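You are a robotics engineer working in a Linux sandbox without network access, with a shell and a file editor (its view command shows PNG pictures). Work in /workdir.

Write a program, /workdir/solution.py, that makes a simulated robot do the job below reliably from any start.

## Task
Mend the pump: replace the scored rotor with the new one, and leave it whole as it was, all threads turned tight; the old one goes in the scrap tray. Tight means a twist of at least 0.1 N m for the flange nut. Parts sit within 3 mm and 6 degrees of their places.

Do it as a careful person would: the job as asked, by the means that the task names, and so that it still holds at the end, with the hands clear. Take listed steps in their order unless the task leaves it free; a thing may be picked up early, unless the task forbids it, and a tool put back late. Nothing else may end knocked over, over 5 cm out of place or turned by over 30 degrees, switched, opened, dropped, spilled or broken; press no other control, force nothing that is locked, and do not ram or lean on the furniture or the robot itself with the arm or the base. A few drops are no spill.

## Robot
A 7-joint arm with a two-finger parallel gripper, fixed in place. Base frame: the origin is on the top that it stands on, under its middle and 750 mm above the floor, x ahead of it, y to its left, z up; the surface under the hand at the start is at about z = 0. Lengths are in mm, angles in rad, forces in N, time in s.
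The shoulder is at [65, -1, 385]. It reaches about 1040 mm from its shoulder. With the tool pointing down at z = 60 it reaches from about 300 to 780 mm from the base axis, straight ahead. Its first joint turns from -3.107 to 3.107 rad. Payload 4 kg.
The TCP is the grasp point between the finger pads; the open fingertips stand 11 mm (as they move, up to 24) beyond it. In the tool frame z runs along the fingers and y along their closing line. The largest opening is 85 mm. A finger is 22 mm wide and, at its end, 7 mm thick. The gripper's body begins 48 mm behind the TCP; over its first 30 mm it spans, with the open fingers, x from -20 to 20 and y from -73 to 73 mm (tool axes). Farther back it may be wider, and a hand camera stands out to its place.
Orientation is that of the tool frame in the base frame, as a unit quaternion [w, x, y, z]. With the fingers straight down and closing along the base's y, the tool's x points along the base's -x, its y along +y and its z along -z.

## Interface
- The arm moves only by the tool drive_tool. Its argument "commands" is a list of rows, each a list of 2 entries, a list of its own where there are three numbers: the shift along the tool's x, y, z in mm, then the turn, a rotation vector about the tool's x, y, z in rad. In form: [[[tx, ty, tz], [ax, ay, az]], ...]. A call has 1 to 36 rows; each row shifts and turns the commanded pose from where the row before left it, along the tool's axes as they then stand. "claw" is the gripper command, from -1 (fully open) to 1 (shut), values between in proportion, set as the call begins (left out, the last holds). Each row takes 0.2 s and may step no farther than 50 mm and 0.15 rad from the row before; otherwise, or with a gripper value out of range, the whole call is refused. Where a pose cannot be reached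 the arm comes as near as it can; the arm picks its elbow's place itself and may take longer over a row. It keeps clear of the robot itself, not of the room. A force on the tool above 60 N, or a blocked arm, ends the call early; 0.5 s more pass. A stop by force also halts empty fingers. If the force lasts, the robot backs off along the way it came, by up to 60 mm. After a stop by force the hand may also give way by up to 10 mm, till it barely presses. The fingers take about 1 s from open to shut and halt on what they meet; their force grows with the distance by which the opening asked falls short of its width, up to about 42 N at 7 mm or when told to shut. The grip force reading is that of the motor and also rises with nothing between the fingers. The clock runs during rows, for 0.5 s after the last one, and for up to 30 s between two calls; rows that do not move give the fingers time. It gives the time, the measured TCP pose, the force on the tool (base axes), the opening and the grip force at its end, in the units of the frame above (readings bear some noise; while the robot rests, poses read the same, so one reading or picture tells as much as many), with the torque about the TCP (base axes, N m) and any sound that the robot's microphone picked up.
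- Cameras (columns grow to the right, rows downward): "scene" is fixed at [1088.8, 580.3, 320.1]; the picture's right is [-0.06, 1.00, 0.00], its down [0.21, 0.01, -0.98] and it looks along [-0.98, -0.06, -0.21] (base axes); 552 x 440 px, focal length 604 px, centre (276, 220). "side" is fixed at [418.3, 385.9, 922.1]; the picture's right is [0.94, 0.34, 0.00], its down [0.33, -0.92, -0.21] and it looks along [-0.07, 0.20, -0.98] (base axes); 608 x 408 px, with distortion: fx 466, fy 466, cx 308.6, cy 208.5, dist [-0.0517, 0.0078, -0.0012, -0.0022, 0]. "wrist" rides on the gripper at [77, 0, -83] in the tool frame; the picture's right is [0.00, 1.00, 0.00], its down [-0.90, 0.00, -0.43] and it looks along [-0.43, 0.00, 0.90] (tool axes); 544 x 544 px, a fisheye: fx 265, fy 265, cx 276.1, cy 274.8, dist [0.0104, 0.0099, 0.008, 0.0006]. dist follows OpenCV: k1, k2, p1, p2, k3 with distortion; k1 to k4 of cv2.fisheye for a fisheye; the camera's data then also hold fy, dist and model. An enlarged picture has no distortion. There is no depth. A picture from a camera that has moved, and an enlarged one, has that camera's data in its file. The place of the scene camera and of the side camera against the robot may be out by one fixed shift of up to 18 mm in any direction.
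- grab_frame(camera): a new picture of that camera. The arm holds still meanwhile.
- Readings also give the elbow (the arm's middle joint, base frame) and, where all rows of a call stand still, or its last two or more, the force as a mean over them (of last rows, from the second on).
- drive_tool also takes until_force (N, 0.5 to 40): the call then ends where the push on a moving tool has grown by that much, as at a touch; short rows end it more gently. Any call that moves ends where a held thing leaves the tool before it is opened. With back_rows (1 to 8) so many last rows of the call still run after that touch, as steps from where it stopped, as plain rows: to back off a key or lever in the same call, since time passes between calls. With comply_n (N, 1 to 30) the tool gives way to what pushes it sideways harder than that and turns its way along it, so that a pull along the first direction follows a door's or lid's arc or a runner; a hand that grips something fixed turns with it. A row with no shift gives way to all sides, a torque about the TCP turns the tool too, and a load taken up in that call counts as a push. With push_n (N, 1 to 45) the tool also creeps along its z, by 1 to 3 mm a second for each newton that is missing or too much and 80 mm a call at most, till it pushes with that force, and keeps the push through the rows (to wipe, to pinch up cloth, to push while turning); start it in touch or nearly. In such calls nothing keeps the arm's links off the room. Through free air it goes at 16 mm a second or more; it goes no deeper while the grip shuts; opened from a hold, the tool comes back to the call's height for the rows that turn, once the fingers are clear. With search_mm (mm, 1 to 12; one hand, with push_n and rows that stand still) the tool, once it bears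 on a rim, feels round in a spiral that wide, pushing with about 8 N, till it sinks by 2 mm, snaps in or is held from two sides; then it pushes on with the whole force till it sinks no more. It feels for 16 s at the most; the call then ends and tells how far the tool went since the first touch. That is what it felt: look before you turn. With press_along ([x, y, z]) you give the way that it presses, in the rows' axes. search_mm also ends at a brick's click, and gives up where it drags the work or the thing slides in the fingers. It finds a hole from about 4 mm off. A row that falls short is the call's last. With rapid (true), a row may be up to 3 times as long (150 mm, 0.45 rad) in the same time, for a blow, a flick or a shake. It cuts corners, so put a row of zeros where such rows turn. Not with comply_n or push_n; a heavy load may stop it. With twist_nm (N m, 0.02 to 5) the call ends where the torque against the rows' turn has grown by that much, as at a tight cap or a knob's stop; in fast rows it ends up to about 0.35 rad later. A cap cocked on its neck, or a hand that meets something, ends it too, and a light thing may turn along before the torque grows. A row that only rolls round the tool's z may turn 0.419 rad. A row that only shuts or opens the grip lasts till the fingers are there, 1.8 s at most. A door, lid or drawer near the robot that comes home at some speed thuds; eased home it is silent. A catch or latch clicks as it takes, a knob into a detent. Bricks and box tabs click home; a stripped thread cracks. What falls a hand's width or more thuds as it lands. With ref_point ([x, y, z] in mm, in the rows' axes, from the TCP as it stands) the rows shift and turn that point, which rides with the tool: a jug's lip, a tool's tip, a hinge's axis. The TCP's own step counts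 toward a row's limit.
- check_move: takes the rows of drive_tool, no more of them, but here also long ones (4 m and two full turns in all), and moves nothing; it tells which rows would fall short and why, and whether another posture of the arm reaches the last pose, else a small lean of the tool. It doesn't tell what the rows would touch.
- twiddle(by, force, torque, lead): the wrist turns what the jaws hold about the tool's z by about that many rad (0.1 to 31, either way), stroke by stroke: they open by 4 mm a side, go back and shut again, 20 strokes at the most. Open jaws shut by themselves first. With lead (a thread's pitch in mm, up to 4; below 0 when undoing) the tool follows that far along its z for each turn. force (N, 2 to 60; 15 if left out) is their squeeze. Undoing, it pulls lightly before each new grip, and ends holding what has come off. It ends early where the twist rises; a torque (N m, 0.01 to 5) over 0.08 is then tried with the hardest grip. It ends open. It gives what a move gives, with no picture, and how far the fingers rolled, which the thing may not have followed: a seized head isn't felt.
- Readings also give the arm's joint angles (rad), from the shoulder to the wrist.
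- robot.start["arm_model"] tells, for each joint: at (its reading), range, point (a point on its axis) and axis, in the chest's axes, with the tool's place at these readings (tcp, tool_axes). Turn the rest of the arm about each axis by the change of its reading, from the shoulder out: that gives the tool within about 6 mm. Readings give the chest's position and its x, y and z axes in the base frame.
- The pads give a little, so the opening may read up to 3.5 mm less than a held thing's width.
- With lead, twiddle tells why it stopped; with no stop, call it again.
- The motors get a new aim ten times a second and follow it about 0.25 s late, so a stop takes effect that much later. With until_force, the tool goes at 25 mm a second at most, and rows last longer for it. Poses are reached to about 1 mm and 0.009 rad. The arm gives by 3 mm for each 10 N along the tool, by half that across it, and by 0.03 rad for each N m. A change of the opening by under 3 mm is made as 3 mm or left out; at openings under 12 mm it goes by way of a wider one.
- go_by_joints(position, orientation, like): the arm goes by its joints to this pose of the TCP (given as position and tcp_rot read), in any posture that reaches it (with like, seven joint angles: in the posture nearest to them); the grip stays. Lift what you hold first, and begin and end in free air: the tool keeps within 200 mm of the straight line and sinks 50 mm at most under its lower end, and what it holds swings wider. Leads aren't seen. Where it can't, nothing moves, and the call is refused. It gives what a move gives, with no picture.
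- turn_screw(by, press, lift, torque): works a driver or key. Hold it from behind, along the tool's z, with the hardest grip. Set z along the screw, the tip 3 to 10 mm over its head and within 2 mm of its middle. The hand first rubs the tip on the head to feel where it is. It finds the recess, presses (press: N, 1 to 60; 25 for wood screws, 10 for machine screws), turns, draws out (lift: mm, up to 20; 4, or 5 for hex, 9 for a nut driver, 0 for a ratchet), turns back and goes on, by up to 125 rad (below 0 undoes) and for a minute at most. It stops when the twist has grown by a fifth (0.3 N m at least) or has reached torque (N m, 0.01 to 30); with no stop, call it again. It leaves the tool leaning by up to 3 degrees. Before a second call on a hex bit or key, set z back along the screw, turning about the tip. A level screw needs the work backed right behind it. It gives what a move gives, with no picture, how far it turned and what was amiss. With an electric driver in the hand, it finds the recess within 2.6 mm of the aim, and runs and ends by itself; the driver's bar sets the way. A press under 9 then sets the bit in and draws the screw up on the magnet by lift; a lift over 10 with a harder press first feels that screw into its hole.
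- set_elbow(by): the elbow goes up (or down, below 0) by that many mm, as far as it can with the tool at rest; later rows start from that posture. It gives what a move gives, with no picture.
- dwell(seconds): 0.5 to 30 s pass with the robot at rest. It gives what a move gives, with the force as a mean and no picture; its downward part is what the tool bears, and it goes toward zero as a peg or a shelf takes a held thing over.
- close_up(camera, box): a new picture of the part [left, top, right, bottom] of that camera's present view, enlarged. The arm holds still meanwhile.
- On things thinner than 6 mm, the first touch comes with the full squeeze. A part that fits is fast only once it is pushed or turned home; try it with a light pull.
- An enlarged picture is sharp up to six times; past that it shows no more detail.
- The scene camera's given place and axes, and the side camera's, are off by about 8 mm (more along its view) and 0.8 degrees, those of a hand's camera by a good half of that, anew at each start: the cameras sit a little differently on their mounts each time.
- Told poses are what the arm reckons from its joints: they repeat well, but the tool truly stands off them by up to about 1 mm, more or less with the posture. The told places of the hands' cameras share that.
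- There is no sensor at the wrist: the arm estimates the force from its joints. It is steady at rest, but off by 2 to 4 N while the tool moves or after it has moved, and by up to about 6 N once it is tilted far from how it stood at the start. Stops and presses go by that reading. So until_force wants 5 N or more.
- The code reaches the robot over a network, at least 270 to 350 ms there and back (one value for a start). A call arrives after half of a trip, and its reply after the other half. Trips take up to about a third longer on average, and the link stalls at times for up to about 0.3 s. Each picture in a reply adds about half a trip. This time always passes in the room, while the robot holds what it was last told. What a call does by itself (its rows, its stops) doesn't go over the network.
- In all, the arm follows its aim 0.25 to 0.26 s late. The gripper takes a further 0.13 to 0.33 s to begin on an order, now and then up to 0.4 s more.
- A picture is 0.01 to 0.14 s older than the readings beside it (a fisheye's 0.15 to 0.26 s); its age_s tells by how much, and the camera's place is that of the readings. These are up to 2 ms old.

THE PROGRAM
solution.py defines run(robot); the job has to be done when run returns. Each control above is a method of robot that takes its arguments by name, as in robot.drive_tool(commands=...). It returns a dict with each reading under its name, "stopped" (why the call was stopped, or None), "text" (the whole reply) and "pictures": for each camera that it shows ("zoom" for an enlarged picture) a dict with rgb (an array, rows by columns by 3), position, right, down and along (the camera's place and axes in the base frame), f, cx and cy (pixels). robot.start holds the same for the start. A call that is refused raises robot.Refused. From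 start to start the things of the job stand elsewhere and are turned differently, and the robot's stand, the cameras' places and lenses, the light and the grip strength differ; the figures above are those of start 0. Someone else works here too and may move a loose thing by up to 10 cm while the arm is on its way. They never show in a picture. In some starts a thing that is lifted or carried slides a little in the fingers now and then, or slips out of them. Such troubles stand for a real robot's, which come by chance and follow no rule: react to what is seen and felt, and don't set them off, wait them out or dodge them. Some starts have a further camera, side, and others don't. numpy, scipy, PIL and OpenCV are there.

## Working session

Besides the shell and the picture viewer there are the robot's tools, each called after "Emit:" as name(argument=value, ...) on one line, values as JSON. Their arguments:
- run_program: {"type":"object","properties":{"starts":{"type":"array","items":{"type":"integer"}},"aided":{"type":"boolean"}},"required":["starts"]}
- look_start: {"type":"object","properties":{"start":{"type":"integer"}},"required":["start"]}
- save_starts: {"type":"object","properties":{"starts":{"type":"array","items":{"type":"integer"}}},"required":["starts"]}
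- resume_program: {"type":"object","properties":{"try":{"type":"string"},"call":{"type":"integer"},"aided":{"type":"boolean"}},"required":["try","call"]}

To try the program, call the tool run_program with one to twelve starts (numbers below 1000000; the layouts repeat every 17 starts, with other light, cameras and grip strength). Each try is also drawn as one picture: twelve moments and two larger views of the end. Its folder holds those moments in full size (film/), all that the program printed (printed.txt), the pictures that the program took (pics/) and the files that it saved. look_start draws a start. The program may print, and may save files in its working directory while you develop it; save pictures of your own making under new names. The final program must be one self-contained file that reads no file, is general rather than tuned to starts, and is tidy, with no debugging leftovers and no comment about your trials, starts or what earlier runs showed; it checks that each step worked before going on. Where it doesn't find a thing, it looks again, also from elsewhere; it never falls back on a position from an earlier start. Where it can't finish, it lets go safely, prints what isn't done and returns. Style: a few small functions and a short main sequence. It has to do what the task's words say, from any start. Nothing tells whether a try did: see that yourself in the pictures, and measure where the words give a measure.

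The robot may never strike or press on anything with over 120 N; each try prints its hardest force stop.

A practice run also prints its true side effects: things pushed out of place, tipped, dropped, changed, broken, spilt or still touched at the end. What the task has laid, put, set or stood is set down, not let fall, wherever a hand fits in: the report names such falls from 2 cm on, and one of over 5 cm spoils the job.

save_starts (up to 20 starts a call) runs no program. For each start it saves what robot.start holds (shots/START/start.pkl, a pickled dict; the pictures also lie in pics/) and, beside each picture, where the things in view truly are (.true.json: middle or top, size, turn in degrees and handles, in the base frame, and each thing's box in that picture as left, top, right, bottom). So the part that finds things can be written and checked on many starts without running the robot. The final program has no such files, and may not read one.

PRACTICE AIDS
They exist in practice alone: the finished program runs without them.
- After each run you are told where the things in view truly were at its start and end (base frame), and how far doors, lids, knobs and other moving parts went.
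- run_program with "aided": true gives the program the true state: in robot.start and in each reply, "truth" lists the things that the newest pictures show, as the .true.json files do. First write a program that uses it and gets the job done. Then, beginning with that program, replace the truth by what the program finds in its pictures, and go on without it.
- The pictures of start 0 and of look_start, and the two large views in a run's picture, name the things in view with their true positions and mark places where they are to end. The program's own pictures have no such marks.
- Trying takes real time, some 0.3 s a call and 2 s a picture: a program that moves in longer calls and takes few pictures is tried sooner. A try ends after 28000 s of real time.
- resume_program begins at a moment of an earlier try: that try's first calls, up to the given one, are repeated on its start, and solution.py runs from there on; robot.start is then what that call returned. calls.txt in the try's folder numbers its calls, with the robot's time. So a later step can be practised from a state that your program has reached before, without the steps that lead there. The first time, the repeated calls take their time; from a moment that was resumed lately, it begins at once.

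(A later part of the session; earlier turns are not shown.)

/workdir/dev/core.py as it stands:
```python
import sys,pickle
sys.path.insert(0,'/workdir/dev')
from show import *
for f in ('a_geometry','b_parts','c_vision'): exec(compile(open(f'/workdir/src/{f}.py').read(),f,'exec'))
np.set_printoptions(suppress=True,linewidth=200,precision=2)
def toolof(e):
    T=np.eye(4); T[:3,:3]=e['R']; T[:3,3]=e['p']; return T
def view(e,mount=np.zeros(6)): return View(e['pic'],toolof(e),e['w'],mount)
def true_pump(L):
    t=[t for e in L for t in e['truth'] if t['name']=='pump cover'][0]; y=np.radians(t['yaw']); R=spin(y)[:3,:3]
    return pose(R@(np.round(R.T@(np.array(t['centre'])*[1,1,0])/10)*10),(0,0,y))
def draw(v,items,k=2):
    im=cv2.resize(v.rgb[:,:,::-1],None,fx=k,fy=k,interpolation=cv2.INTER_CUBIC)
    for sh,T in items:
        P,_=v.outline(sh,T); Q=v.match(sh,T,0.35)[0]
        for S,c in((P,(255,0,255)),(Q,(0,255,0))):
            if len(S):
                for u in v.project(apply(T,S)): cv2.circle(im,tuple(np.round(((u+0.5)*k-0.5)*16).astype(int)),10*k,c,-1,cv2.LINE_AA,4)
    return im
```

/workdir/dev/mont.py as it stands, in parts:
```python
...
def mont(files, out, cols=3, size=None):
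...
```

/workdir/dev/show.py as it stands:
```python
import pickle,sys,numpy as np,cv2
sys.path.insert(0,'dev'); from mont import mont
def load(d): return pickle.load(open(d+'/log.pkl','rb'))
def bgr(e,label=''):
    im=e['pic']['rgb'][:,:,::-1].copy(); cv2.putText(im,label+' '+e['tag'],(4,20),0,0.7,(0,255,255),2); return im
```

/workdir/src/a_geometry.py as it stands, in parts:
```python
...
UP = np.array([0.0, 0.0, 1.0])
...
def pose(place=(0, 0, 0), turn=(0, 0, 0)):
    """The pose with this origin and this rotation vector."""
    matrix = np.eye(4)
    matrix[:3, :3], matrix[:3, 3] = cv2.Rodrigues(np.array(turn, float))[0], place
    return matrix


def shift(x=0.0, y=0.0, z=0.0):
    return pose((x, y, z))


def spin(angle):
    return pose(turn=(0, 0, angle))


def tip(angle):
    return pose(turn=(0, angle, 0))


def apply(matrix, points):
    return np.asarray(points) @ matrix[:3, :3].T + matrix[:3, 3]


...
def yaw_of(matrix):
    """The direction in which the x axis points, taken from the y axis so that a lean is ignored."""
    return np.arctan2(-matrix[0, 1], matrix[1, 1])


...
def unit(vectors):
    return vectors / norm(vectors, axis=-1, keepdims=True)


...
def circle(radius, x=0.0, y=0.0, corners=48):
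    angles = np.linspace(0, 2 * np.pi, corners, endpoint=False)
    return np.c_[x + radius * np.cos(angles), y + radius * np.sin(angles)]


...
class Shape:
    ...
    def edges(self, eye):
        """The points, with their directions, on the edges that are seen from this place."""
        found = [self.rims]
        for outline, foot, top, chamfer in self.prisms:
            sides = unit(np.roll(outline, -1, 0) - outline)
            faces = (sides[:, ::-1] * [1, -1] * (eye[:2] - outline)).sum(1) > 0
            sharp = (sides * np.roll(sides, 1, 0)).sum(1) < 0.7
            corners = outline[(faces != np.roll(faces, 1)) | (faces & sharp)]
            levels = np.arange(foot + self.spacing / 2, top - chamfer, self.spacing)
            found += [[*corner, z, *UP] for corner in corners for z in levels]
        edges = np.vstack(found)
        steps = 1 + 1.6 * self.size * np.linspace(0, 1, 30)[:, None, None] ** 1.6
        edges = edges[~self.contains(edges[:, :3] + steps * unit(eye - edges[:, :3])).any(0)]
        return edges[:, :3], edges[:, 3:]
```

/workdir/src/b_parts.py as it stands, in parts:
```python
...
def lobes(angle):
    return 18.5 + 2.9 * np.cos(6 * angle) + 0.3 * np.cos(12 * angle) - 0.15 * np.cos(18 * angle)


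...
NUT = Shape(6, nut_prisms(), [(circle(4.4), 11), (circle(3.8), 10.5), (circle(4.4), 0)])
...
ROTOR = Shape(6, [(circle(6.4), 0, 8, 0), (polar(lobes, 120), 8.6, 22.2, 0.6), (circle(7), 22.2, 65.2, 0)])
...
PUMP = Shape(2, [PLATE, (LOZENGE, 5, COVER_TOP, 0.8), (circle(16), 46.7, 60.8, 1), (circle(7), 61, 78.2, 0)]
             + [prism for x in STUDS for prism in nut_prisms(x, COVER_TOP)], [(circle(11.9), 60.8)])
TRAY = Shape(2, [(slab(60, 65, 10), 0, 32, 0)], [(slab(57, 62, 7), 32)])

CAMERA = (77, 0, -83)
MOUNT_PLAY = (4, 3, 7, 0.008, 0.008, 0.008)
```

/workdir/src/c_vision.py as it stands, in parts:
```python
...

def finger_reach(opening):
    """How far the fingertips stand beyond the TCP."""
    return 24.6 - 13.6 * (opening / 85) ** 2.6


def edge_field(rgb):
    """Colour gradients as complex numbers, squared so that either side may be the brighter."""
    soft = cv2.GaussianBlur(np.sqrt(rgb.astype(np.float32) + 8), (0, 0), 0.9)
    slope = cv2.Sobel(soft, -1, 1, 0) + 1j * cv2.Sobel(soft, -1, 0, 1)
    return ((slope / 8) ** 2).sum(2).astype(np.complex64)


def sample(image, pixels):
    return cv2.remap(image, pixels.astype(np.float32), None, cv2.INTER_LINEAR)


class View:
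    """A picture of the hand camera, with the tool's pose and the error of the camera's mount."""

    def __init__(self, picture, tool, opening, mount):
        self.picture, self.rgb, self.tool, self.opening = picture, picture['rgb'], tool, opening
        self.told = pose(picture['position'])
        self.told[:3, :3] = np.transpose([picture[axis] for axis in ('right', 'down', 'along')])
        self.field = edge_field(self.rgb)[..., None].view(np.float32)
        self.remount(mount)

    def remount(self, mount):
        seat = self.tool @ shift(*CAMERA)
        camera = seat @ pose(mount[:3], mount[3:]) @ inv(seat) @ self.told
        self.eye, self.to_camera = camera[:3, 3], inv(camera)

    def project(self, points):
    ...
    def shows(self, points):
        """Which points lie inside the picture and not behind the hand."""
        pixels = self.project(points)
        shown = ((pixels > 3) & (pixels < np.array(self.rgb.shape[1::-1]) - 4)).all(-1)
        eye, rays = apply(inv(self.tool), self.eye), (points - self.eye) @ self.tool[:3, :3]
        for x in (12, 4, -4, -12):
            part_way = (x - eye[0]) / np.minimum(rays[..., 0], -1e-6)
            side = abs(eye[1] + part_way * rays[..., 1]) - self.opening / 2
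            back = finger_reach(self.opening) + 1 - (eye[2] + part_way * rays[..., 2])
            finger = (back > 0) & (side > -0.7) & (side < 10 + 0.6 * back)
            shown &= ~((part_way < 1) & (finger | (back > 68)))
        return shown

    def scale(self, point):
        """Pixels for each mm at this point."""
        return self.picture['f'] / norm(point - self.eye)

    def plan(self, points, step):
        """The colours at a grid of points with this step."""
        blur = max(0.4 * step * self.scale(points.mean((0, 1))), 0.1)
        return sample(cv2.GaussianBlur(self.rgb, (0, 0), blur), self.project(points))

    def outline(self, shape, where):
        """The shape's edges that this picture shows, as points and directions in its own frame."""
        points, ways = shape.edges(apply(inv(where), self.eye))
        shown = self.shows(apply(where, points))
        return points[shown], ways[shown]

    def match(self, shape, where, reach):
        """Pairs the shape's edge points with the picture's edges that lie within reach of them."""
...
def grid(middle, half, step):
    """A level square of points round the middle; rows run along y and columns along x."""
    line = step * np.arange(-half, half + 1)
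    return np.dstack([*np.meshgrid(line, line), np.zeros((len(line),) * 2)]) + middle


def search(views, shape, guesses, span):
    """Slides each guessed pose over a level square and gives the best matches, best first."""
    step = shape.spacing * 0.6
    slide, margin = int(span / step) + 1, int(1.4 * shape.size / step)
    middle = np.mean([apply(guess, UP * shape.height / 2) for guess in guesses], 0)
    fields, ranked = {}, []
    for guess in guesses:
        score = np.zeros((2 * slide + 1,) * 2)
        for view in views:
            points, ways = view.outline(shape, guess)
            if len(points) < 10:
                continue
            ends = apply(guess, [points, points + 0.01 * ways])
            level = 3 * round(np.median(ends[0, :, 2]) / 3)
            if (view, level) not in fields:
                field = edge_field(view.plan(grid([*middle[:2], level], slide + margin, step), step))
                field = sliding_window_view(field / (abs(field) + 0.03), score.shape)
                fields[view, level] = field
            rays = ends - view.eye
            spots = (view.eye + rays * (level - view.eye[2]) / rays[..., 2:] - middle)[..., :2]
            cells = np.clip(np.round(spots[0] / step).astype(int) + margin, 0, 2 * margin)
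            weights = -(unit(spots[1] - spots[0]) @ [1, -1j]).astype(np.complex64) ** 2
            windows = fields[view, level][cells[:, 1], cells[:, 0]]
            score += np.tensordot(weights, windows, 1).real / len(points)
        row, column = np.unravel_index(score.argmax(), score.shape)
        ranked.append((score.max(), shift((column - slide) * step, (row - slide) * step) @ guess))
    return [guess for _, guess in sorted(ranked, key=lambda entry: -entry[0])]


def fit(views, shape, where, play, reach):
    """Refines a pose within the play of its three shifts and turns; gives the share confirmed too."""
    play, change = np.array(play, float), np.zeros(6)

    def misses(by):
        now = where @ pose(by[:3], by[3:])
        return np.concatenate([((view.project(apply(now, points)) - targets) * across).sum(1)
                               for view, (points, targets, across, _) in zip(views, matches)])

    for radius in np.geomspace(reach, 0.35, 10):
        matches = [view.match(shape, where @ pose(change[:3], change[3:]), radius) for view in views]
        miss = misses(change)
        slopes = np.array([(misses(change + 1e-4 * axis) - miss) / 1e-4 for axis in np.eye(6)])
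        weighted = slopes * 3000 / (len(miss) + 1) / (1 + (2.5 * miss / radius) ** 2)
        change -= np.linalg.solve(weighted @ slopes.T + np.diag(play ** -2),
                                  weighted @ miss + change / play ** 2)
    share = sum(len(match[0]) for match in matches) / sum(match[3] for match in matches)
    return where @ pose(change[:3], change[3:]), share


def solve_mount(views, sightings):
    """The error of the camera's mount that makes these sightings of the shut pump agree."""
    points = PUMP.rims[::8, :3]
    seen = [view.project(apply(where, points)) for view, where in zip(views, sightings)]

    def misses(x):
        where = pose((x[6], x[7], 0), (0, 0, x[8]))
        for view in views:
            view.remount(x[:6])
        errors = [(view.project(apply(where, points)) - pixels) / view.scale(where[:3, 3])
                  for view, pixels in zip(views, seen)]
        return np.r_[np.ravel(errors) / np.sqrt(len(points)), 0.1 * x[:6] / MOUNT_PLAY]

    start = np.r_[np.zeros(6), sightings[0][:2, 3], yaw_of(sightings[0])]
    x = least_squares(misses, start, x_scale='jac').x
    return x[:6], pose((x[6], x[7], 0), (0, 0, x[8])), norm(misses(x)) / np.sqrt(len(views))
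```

```bash
cd /workdir; cat > dev/t10.py <<'E'
from core import *
M=pickle.load(open('dev/mounts.pkl','rb'))
def st(v,P):
    c=sample(v.rgb,v.project(np.array(P))[None])[0].astype(float); 
    f=lambda x:'%.2f/%.2f/%.2f'%tuple(np.percentile(x,[5,50,95]))
    return 'V%3d g/r %s b/g %s'%(np.median(c.max(1)),f((c[:,1]+5)/(c[:,0]+5)),f((c[:,2]+5)/(c[:,1]+5)))
ring=lambda r,z,x=0,y=0:np.c_[circle(r,x,y),np.full(48,z)]
rows={}
for s in (1,3,5,8,10,13,14,15):
    L=load(f'runs/011_start{s}'); m,W=M[s]; v=view(L[1],m); z=view(L[7],m)
    add=lambda k,x:rows.setdefault(k,[]).append(x)
    add('table',st(v,apply(W,grid([-60,-260,0],12,8).reshape(-1,3))))
    add('blue',st(z,apply(W,np.vstack([ring(5,5,45,-40),ring(5,5,-45,-40)]))))
    add('cover',st(z,apply(W,ring(30,45))))
    add('brass',st(z,apply(W,np.vstack([ring(5.3,56,50),ring(5.3,56,-50)]))))
    add('brown',st(z,apply(W,ring(4,79))))
    add('red',st(v,apply(W,ring(35,4,200,20))))
    t=[t for t in L[1]['truth'] if t['name']=='new rotor']
    if t: add('steel',st(v,ring(12,22,*t[0]['centre'][:2])))
for k in rows: print(k); print('  ',' | '.join(rows[k][:4])); print('  ',' | '.join(rows[k][4:]))
E
python3 dev/t10.py
```

```text
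table
   V118 g/r 1.16/1.22/1.26 b/g 0.88/0.90/0.93 | V113 g/r 1.00/1.25/1.29 b/g 0.87/0.88/1.00 | V104 g/r 1.00/1.24/1.29 b/g 0.83/0.85/1.00 | V163 g/r 1.00/1.26/1.31 b/g 0.95/0.97/1.00
   V108 g/r 1.00/1.14/1.19 b/g 0.78/0.80/1.00 | V129 g/r 1.00/1.34/1.39 b/g 0.93/0.95/1.00 | V160 g/r 1.00/1.13/1.18 b/g 0.82/0.85/1.00 | V110 g/r 1.00/1.29/1.35 b/g 0.85/0.87/1.00
blue
   V 88 g/r 1.31/1.42/1.62 b/g 1.43/1.51/1.60 | V104 g/r 1.32/1.43/1.64 b/g 1.40/1.48/1.56 | V 91 g/r 1.33/1.47/1.68 b/g 1.35/1.44/1.51 | V129 g/r 1.37/1.49/1.67 b/g 1.50/1.59/1.67
   V 75 g/r 1.22/1.34/1.52 b/g 1.27/1.35/1.42 | V 96 g/r 1.47/1.62/1.88 b/g 1.53/1.62/1.71 | V111 g/r 1.23/1.32/1.49 b/g 1.31/1.39/1.45 | V 77 g/r 1.43/1.55/1.83 b/g 1.40/1.50/1.57
cover
   V163 g/r 0.95/0.96/0.97 b/g 0.96/0.97/0.99 | V187 g/r 0.98/0.99/0.99 b/g 0.96/0.97/1.00 | V167 g/r 0.64/0.99/0.99 b/g 0.66/0.93/0.96 | V201 g/r 1.00/1.01/1.02 b/g 1.01/1.02/1.03
   V166 g/r 0.91/0.92/0.94 b/g 0.86/0.88/0.90 | V163 g/r 1.04/1.05/1.06 b/g 1.01/1.02/1.04 | V201 g/r 0.95/0.96/0.97 b/g 0.92/0.95/0.96 | V143 g/r 1.01/1.02/1.03 b/g 0.93/0.96/0.98
brass
   V170 g/r 0.79/0.81/0.83 b/g 0.43/0.46/0.49 | V192 g/r 0.82/0.85/0.87 b/g 0.43/0.47/0.51 | V170 g/r 0.82/0.85/0.87 b/g 0.41/0.45/0.55 | V194 g/r 0.86/0.89/0.91 b/g 0.48/0.52/0.60
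   V168 g/r 0.76/0.79/0.81 b/g 0.38/0.42/0.50 | V149 g/r 0.85/0.87/0.90 b/g 0.45/0.49/0.57 | V201 g/r 0.81/0.86/0.87 b/g 0.43/0.47/0.56 | V142 g/r 0.84/0.86/0.88 b/g 0.42/0.45/0.52
brown
   V 60 g/r 0.47/0.49/0.50 b/g 0.40/0.50/0.69 | V 71 g/r 0.50/0.51/0.52 b/g 0.41/0.54/0.73 | V 64 g/r 0.49/0.51/0.53 b/g 0.38/0.52/0.67 | V 77 g/r 0.54/0.55/0.57 b/g 0.52/0.64/0.83
   V 61 g/r 0.44/0.46/0.48 b/g 0.35/0.43/0.56 | V 51 g/r 0.53/0.54/0.56 b/g 0.43/0.57/0.78 | V 88 g/r 0.48/0.49/0.51 b/g 0.43/0.54/0.69 | V 49 g/r 0.49/0.51/0.54 b/g 0.36/0.48/0.63
red
   V170 g/r 0.26/0.30/0.33 b/g 0.93/0.95/0.98 | V172 g/r 0.28/0.35/0.40 b/g 0.93/0.97/0.99 | V160 g/r 0.25/0.31/0.34 b/g 0.87/0.90/0.94 | V216 g/r 0.32/0.37/0.40 b/g 0.99/1.01/1.04
   V175 g/r 0.23/0.28/0.30 b/g 0.79/0.84/0.86 | V189 g/r 0.28/0.33/0.37 b/g 1.00/1.02/1.05 | V226 g/r 0.28/0.35/0.38 b/g 0.88/0.91/0.93 | V163 g/r 0.25/0.31/0.35 b/g 0.90/0.93/0.96
steel
   V237 g/r 0.98/1.00/1.08 b/g 0.97/1.00/1.01 | V129 g/r 0.98/0.99/1.06 b/g 0.96/0.99/1.01 | V123 g/r 0.97/0.99/1.03 b/g 0.90/0.95/0.97 | V194 g/r 1.01/1.02/1.08 b/g 1.03/1.04/1.06
   V156 g/r 0.91/0.93/0.98 b/g 0.85/0.91/0.92 | V198 g/r 1.04/1.05/1.06 b/g 1.04/1.05/1.06 | V164 g/r 0.93/0.94/1.01 b/g 0.87/0.93/0.95 | V112 g/r 1.02/1.03/1.11 b/g 0.93/0.96/0.98
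```

```bash
cd /workdir; python3 - <<'E'
s=open('src/b_parts.py').read()
s=s.replace("18.5 + 2.9 * np.cos(6 * angle) + 0.3 * np.cos(12 * angle) - 0.15 * np.cos(18 * angle)","18.5 - 2.9 * np.cos(6 * angle) + 0.3 * np.cos(12 * angle) + 0.15 * np.cos(18 * angle)")
s=s[:s.index("CAMERA =")]+'''# Colours, as bounds on green / red and on blue / green.
BLUE, RED = ((1.15, 0), (9, 9)), ((0, 0.72), (0.45, 9))
BRASS, BROWN = ((0.66, 0), (1.1, 0.64)), ((0.33, 0), (0.66, 0.76))
STEEL = ((0.83, 0.78), (1.17, 1.17))


class Part:
    """A thing to be found. The fingers close to its width and reach down to its shoulder."""

    def __init__(self, name, shape, colour, width=0.0, shoulder=0.0, rests=()):
        self.name, self.shape, self.colour = name, shape, colour
        self.width, self.shoulder, self.rests = width, shoulder, rests
        self.where = None

    def footing(self):
        return self.shape.footing(self.where)


'''
s=s.replace("((1.15, 0), (9, 9))","((1.15, 1.2), (9, 9))")
open('src/b_parts.py','w').write(s)
s=open('src/a_geometry.py').read()
s+='''    def footing(self, where):
        """The point under the shape's middle at the height of its lowest edge."""
        lowest = apply(where, self.rims[:, :3])[:, 2].min()
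        return np.r_[apply(where, UP * self.height / 2)[:2], lowest]

    def turns(self, tilts):
        """Rotations with these tilts that stand for all others to about a quarter of a radian."""
        spins = np.arange(0, 2 * np.pi / self.folds, 0.24 * self.size / self.radius)
        return [spin(way) @ tip(tilt) @ spin(angle) for tilt in tilts for angle in spins
                for way in np.linspace(0, 2 * np.pi, int(1 + 25 * np.sin(tilt)), endpoint=False)]


'''
s=s.replace("edges[:, 3:]\n\n\n    def footing","edges[:, 3:]\n\n    def footing")
open('src/a_geometry.py','w').write(s)
s=open('src/c_vision.py').read()
s=s.replace('''def finger_reach(''','''CAMERA = (77, 0, 83)
MOUNT_PLAY = (4, 3, 7, 0.008, 0.008, 0.008)


def finger_reach(''')
s=s.replace("with the tool's pose and","with the hand's pose and").replace("self.told = pose(picture['position'])","self.told = pose(apply(tool, CAMERA))")
s=s.replace("finger_reach(self.opening) + 1 - (eye[2] + part_way * rays[..., 2])","eye[2] + part_way * rays[..., 2] + finger_reach(self.opening) + 1")
s=s.replace('''def sample(''','''def is_table(rgb):
    red, green, blue = np.moveaxis(rgb + 5.0, -1, 0)
    return (green ** 2 > 1.18 * red * blue) & (green > red) & (green > 0.92 * blue) & (green < 1.5 * blue)


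def has_colour(rgb, colour):
    ratios = (rgb[..., 1:] + 5.0) / (rgb[..., :2] + 5.0)
    return ((ratios > colour[0]) & (ratios < colour[1])).all(-1) & (rgb.max(-1) > 40) & ~is_table(rgb)


def blur(mask, cells):
    return cv2.GaussianBlur(mask.astype(np.float32), (0, 0), cells)


def sample(''')
s=s.replace('''        blur = max(0.4 * step * self.scale(points.mean((0, 1))), 0.1)
        return sample(cv2.GaussianBlur(self.rgb, (0, 0), blur), self.project(points))
''','''        soft = blur(self.rgb, max(0.4 * step * self.scale(points.mean((0, 1))), 0.1))
        return sample(soft, self.project(points))

    def at_level(self, points, z):
        """Where the lines of sight through these points meet a level."""
        rays = points - self.eye
        return self.eye + rays * (z - self.eye[2]) / rays[..., 2:]
''')
a=s.index('def search('); b=s.index('def fit(')
s=s[:a]+'''def search(views, shape, turns, footing, span):
    """Slides the shape, in each rotation, over a level square; gives each one's score and best pose."""
    step = shape.size / 16
    slide, margin = int(span / step) + 1, 24
    fields, matches = {}, []
    for turn in turns:
        guess = pose(footing - shape.footing(turn)) @ turn
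        score = np.zeros((2 * slide + 1,) * 2)
        for view in views:
            points, ways = view.outline(shape, guess)
            if len(points) < 10:
                continue
            ends = apply(guess, [points, points + 0.01 * ways])
            level = 3 * round(np.median(ends[0, :, 2]) / 3)
            if (view, level) not in fields:
                field = edge_field(view.plan(grid([*footing[:2], level], slide + margin, step), step))
                fields[view, level] = sliding_window_view(field / (abs(field) + 0.03), score.shape)
            spots = (view.at_level(ends, level) - footing)[..., :2]
            cells = np.clip(np.round(spots[0] / step).astype(int) + margin, 0, 2 * margin)
            weights = -(unit(spots[1] - spots[0]) @ [1, -1j]).astype(np.complex64) ** 2
            windows = fields[view, level][cells[:, 1], cells[:, 0]]
            score += np.tensordot(weights, windows, 1).real / len(points)
        row, column = np.unravel_index(score.argmax(), score.shape)
        matches.append((score.max(), shift((column - slide) * step, (row - slide) * step) @ guess))
    return matches


'''+s[b:]
s=s.replace('''def solve_mount(''','''def coloured(view, part, where):
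    """Whether the picture shows the part's colour at that pose."""
    points = view.outline(part.shape, where)[0] * [0.85, 0.85, 1]
    if len(points) < 10:
        return False
    return has_colour(sample(view.rgb, view.project(apply(where, points))[None]), part.colour).mean() > 0.25


def recognise(views, part, turns, footings, span):
    """The part's best pose near these footings, and the share of its edges confirmed."""
    shape, results = part.shape, [(None, 0)]
    matches = [match for footing in footings for match in search(views, shape, turns, footing, span)]
    for _, where in sorted(matches, key=lambda match: -match[0])[:3 + int(len(matches) ** 0.3)]:
        for reach in (shape.size / 8, shape.size / 20):
            where, share = fit(views, shape, where, (5, 5, 5, 0.1, 0.1, 0.2), reach)
        if coloured(views[-1], part, where):
            results.append((where, share))
    return max(results, key=lambda result: result[1])


def likely_places(view, part):
    """Blobs of the part's colour, of about its size and with table round them, best first."""
    points = grid([*view.eye[:2], 10], 200, 3)
    rgb, shown, cells = view.plan(points, 3), view.shows(points), part.shape.radius / 5
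    mask = has_colour(rgb, part.colour) & shown
    blobs = (blur(mask, cells) - blur(mask, 2 * cells)) * (blur(is_table(rgb), cells + 14) > 0.2)
    peaks = (blobs > 0.08) & (blobs == cv2.dilate(blobs, np.ones((int(3 * cells) * 2 + 1,) * 2)))
    return points[peaks][np.argsort(-blobs[peaks])]


def solve_mount(''')
open('src/c_vision.py','w').write(s)
s=open('dev/core.py').read()
s=s.replace("T[:3,:3]=e['R'];","T[:3,:3]=e['R']@np.diag([1,-1,-1]);")
open('dev/core.py','w').write(s)
E
cat > dev/t4.py <<'E'
from core import *
import time
M={}; pump=Part('pump',PUMP,BLUE)
for s in [1,3,5,8,10,13,14,15]:
    L=load(f'runs/011_start{s}'); T=true_pump(L)
    vs=[view(e) for e in L if e['tag']=='pump']+[view(e) for e in L if e['tag']=='nut_on'][:2]+[view(L[1])]
    t=time.time(); S=[recognise([v],pump,[spin(yaw_of(T))],[T[:3,3]+z*UP for z in(-8,0,8)],15) for v in vs[:5]]
    print([round(x[1],2) for x in S],end=' ')
    m,W,err=solve_mount(vs[:5],[x[0] for x in S])
    for v in vs: v.remount(m)
    for i in range(2):
        S=[fit([v],PUMP,W,[5,5,5,.005,.005,.05],2.5) for v in vs]; m,W,err=solve_mount(vs,[x[0] for x in S])
    D=inv(T)@W; M[s]=(m,W)
    print(s,m[:3],np.degrees(m[3:]),D[:3,3],np.degrees(yaw_of(D)).round(2),'err',round(err,2),np.array([x[1] for x in S]),round(time.time()-t,1))
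pickle.dump(M,open('dev/mounts.pkl','wb'))
E
python3 dev/t4.py
cat > dev/t11.py <<'E'
from core import *
import time
M=pickle.load(open('dev/mounts.pkl','rb'))
P=dict(pump=Part('pump',PUMP,BLUE),tray=Part('tray',TRAY,RED),new=Part('new',ROTOR,STEEL),nut=Part('nut',NUT,BRASS))
N=dict(pump='pump cover',tray='scrap tray',new='new rotor',nut='flange nut')
for s in M:
    L=load(f'runs/011_start{s}'); m,W=M[s]; out=[]
    for k,e in [('pump',L[0]),('tray',L[1]),('new',L[1]),('nut',L[1])]:
        v=view(e,m*(k!='pump')); S=likely_places(v,P[k]); c=[t['centre'][:2] for t in e['truth'] if t['name']==N[k]][0]
        d=norm(S[:,:2]-c,axis=1) if len(S) else [999]; i=np.argmin(d); out.append('%s #%d/%d d%.0f'%(k,i,len(S),d[i]))
    print(s,out)
E
python3 dev/t11.py
```

```text
[0.74, 0, 0, 0, 0.81] 1 ['pump #0/1 d51', 'tray #0/1 d15', 'new #0/19 d8', 'nut #6/7 d17']
3 ['pump #0/0 d999', 'tray #0/1 d9', 'new #1/15 d4', 'nut #9/10 d9']
5 ['pump #0/0 d999', 'tray #0/1 d32', 'new #0/15 d21', 'nut #5/8 d8']
8 ['pump #0/1 d38', 'tray #0/1 d15', 'new #0/28 d14', 'nut #8/9 d9']
10 ['pump #0/0 d999', 'tray #0/1 d19', 'new #0/12 d9', 'nut #5/6 d8']
13 ['pump #0/1 d62', 'tray #0/1 d9', 'new #0/19 d14', 'nut #9/11 d10']
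14 ['pump #0/0 d999', 'tray #0/1 d11', 'new #0/23 d5', 'nut #4/10 d2']
15 ['pump #0/0 d999', 'tray #0/1 d7', 'new #1/27 d16', 'nut #15/16 d9']Traceback (most recent call last):
  File "/workdir/dev/t4.py", line 9, in <module>
    m,W,err=solve_mount(vs[:5],[x[0] for x in S])
            ~~~~~~~~~~~^^^^^^^^^^^^^^^^^^^^^^^^^^
  File "c_vision", line 204, in solve_mount
  File "a_geometry", line 38, in apply
TypeError: 'NoneType' object is not subscriptable
```

```bash
cd /workdir; sed -i 's/part.colour).mean() > 0.25/part.colour).mean() > 0.1/; s/(blobs > 0.08)/(blobs > 0.025)/' src/c_vision.py; python3 dev/t4.py; python3 dev/t11.py
```

```text
[0.74, 0.74, 0.77, 0.75, 0.81] 1 [-1.29  3.21  4.1 ] [-0.39 -0.56 -0.04] [-0.11  0.18  0.  ] 0.24 err 0.37 [0.74 0.74 0.76 0.75 0.81 0.92 0.85 0.73] 1.5
[0.75, 0.75, 0.77, 0.75, 0.81] 3 [0.57 1.69 1.36] [-0.14  0.02 -0.01] [0.39 0.   0.  ] 0.35 err 0.39 [0.75 0.73 0.77 0.75 0.81 0.94 0.87 0.71] 1.6
[0.78, 0.77, 0.77, 0.77, 0.8] 5 [ -0.96   1.6  -14.57] [-0.21  0.35  0.03] [0.78 0.91 0.  ] 0.26 err 0.46 [0.78 0.77 0.76 0.77 0.8  0.94 0.87 0.75] 1.7
[0.75, 0.72, 0.77, 0.73, 0.8] 8 [-1.96 -1.16  0.33] [ 0.14 -0.34  0.9 ] [-0.04  1.46  0.  ] 0.25 err 0.37 [0.73 0.71 0.76 0.73 0.79 0.93 0.76] 1.7
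[0.73, 0.73, 0.74, 0.74, 0.81] 10 [-0.22 -1.2  -3.73] [-0.1   0.08 -0.24] [-0.03  0.32  0.  ] -0.12 err 0.45 [0.74 0.73 0.74 0.74 0.8  0.9  0.89 0.74] 1.5
[0.74, 0.71, 0.75, 0.73, 0.8] 13 [-4.47  3.52 -0.74] [-0.42  0.02  0.04] [0.02 0.22 0.  ] 0.19 err 0.41 [0.71 0.7  0.74 0.72 0.8  0.9  0.84 0.72] 1.5
[0.78, 0.77, 0.77, 0.76, 0.8] 14 [ 0.07  1.38 -3.09] [-0.28  0.3   0.37] [ 0.19 -0.61  0.  ] 0.11 err 0.41 [0.78 0.78 0.77 0.76 0.81 0.93 0.92 0.75] 1.5
[0.75, 0.74, 0.74, 0.76, 0.78] 15 [ 5.62 -2.52  6.47] [0.16 0.17 0.5 ] [ 0.43 -1.52  0.  ] 0.37 err 0.43 [0.75 0.73 0.73 0.75 0.77 0.89 0.89 0.73] 1.5
1 ['pump #0/2 d51', 'tray #0/3 d11', 'new #0/25 d9', 'nut #6/7 d5']
3 ['pump #0/2 d65', 'tray #0/2 d14', 'new #1/19 d4', 'nut #6/7 d9']
5 ['pump #0/2 d61', 'tray #0/2 d16', 'new #0/17 d8', 'nut #5/7 d8']
8 ['pump #0/1 d38', 'tray #0/2 d11', 'new #0/36 d6', 'nut #9/10 d6']
10 ['pump #0/0 d999', 'tray #0/2 d10', 'new #0/15 d4', 'nut #5/6 d7']
13 ['pump #0/4 d62', 'tray #0/2 d13', 'new #0/24 d7', 'nut #10/11 d7']
14 ['pump #0/3 d64', 'tray #0/2 d12', 'new #0/31 d5', 'nut #8/9 d5']
15 ['pump #0/3 d75', 'tray #0/2 d13', 'new #0/28 d5', 'nut #15/16 d5']
```

```bash
cd /workdir; cat > dev/t12.py <<'E'
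from core import *
ims=[]
for s,i in((10,0),(15,0),(14,1),(8,1)):
    L=load(f'runs/011_start{s}'); v=view(L[i]); pts=grid([*v.eye[:2],10],200,3); rgb=v.plan(pts,3); sh=v.shows(pts)
    im=rgb[:,:,::-1].astype(np.uint8).copy(); k=np.zeros_like(im); k[is_table(rgb)]=(0,120,0)
    for c,col in((BLUE,(255,80,0)),(RED,(0,0,255)),(BRASS,(0,255,255)),(BROWN,(0,80,140)),(STEEL,(200,200,200))): k[has_colour(rgb,c)]=col
    k[~sh]=k[~sh]//3+20; ims+=[im[::-1],k[::-1]]
mont(ims,'dev/a.png',4,450)
E
python3 dev/t12.py
```

```text
(no output)
```

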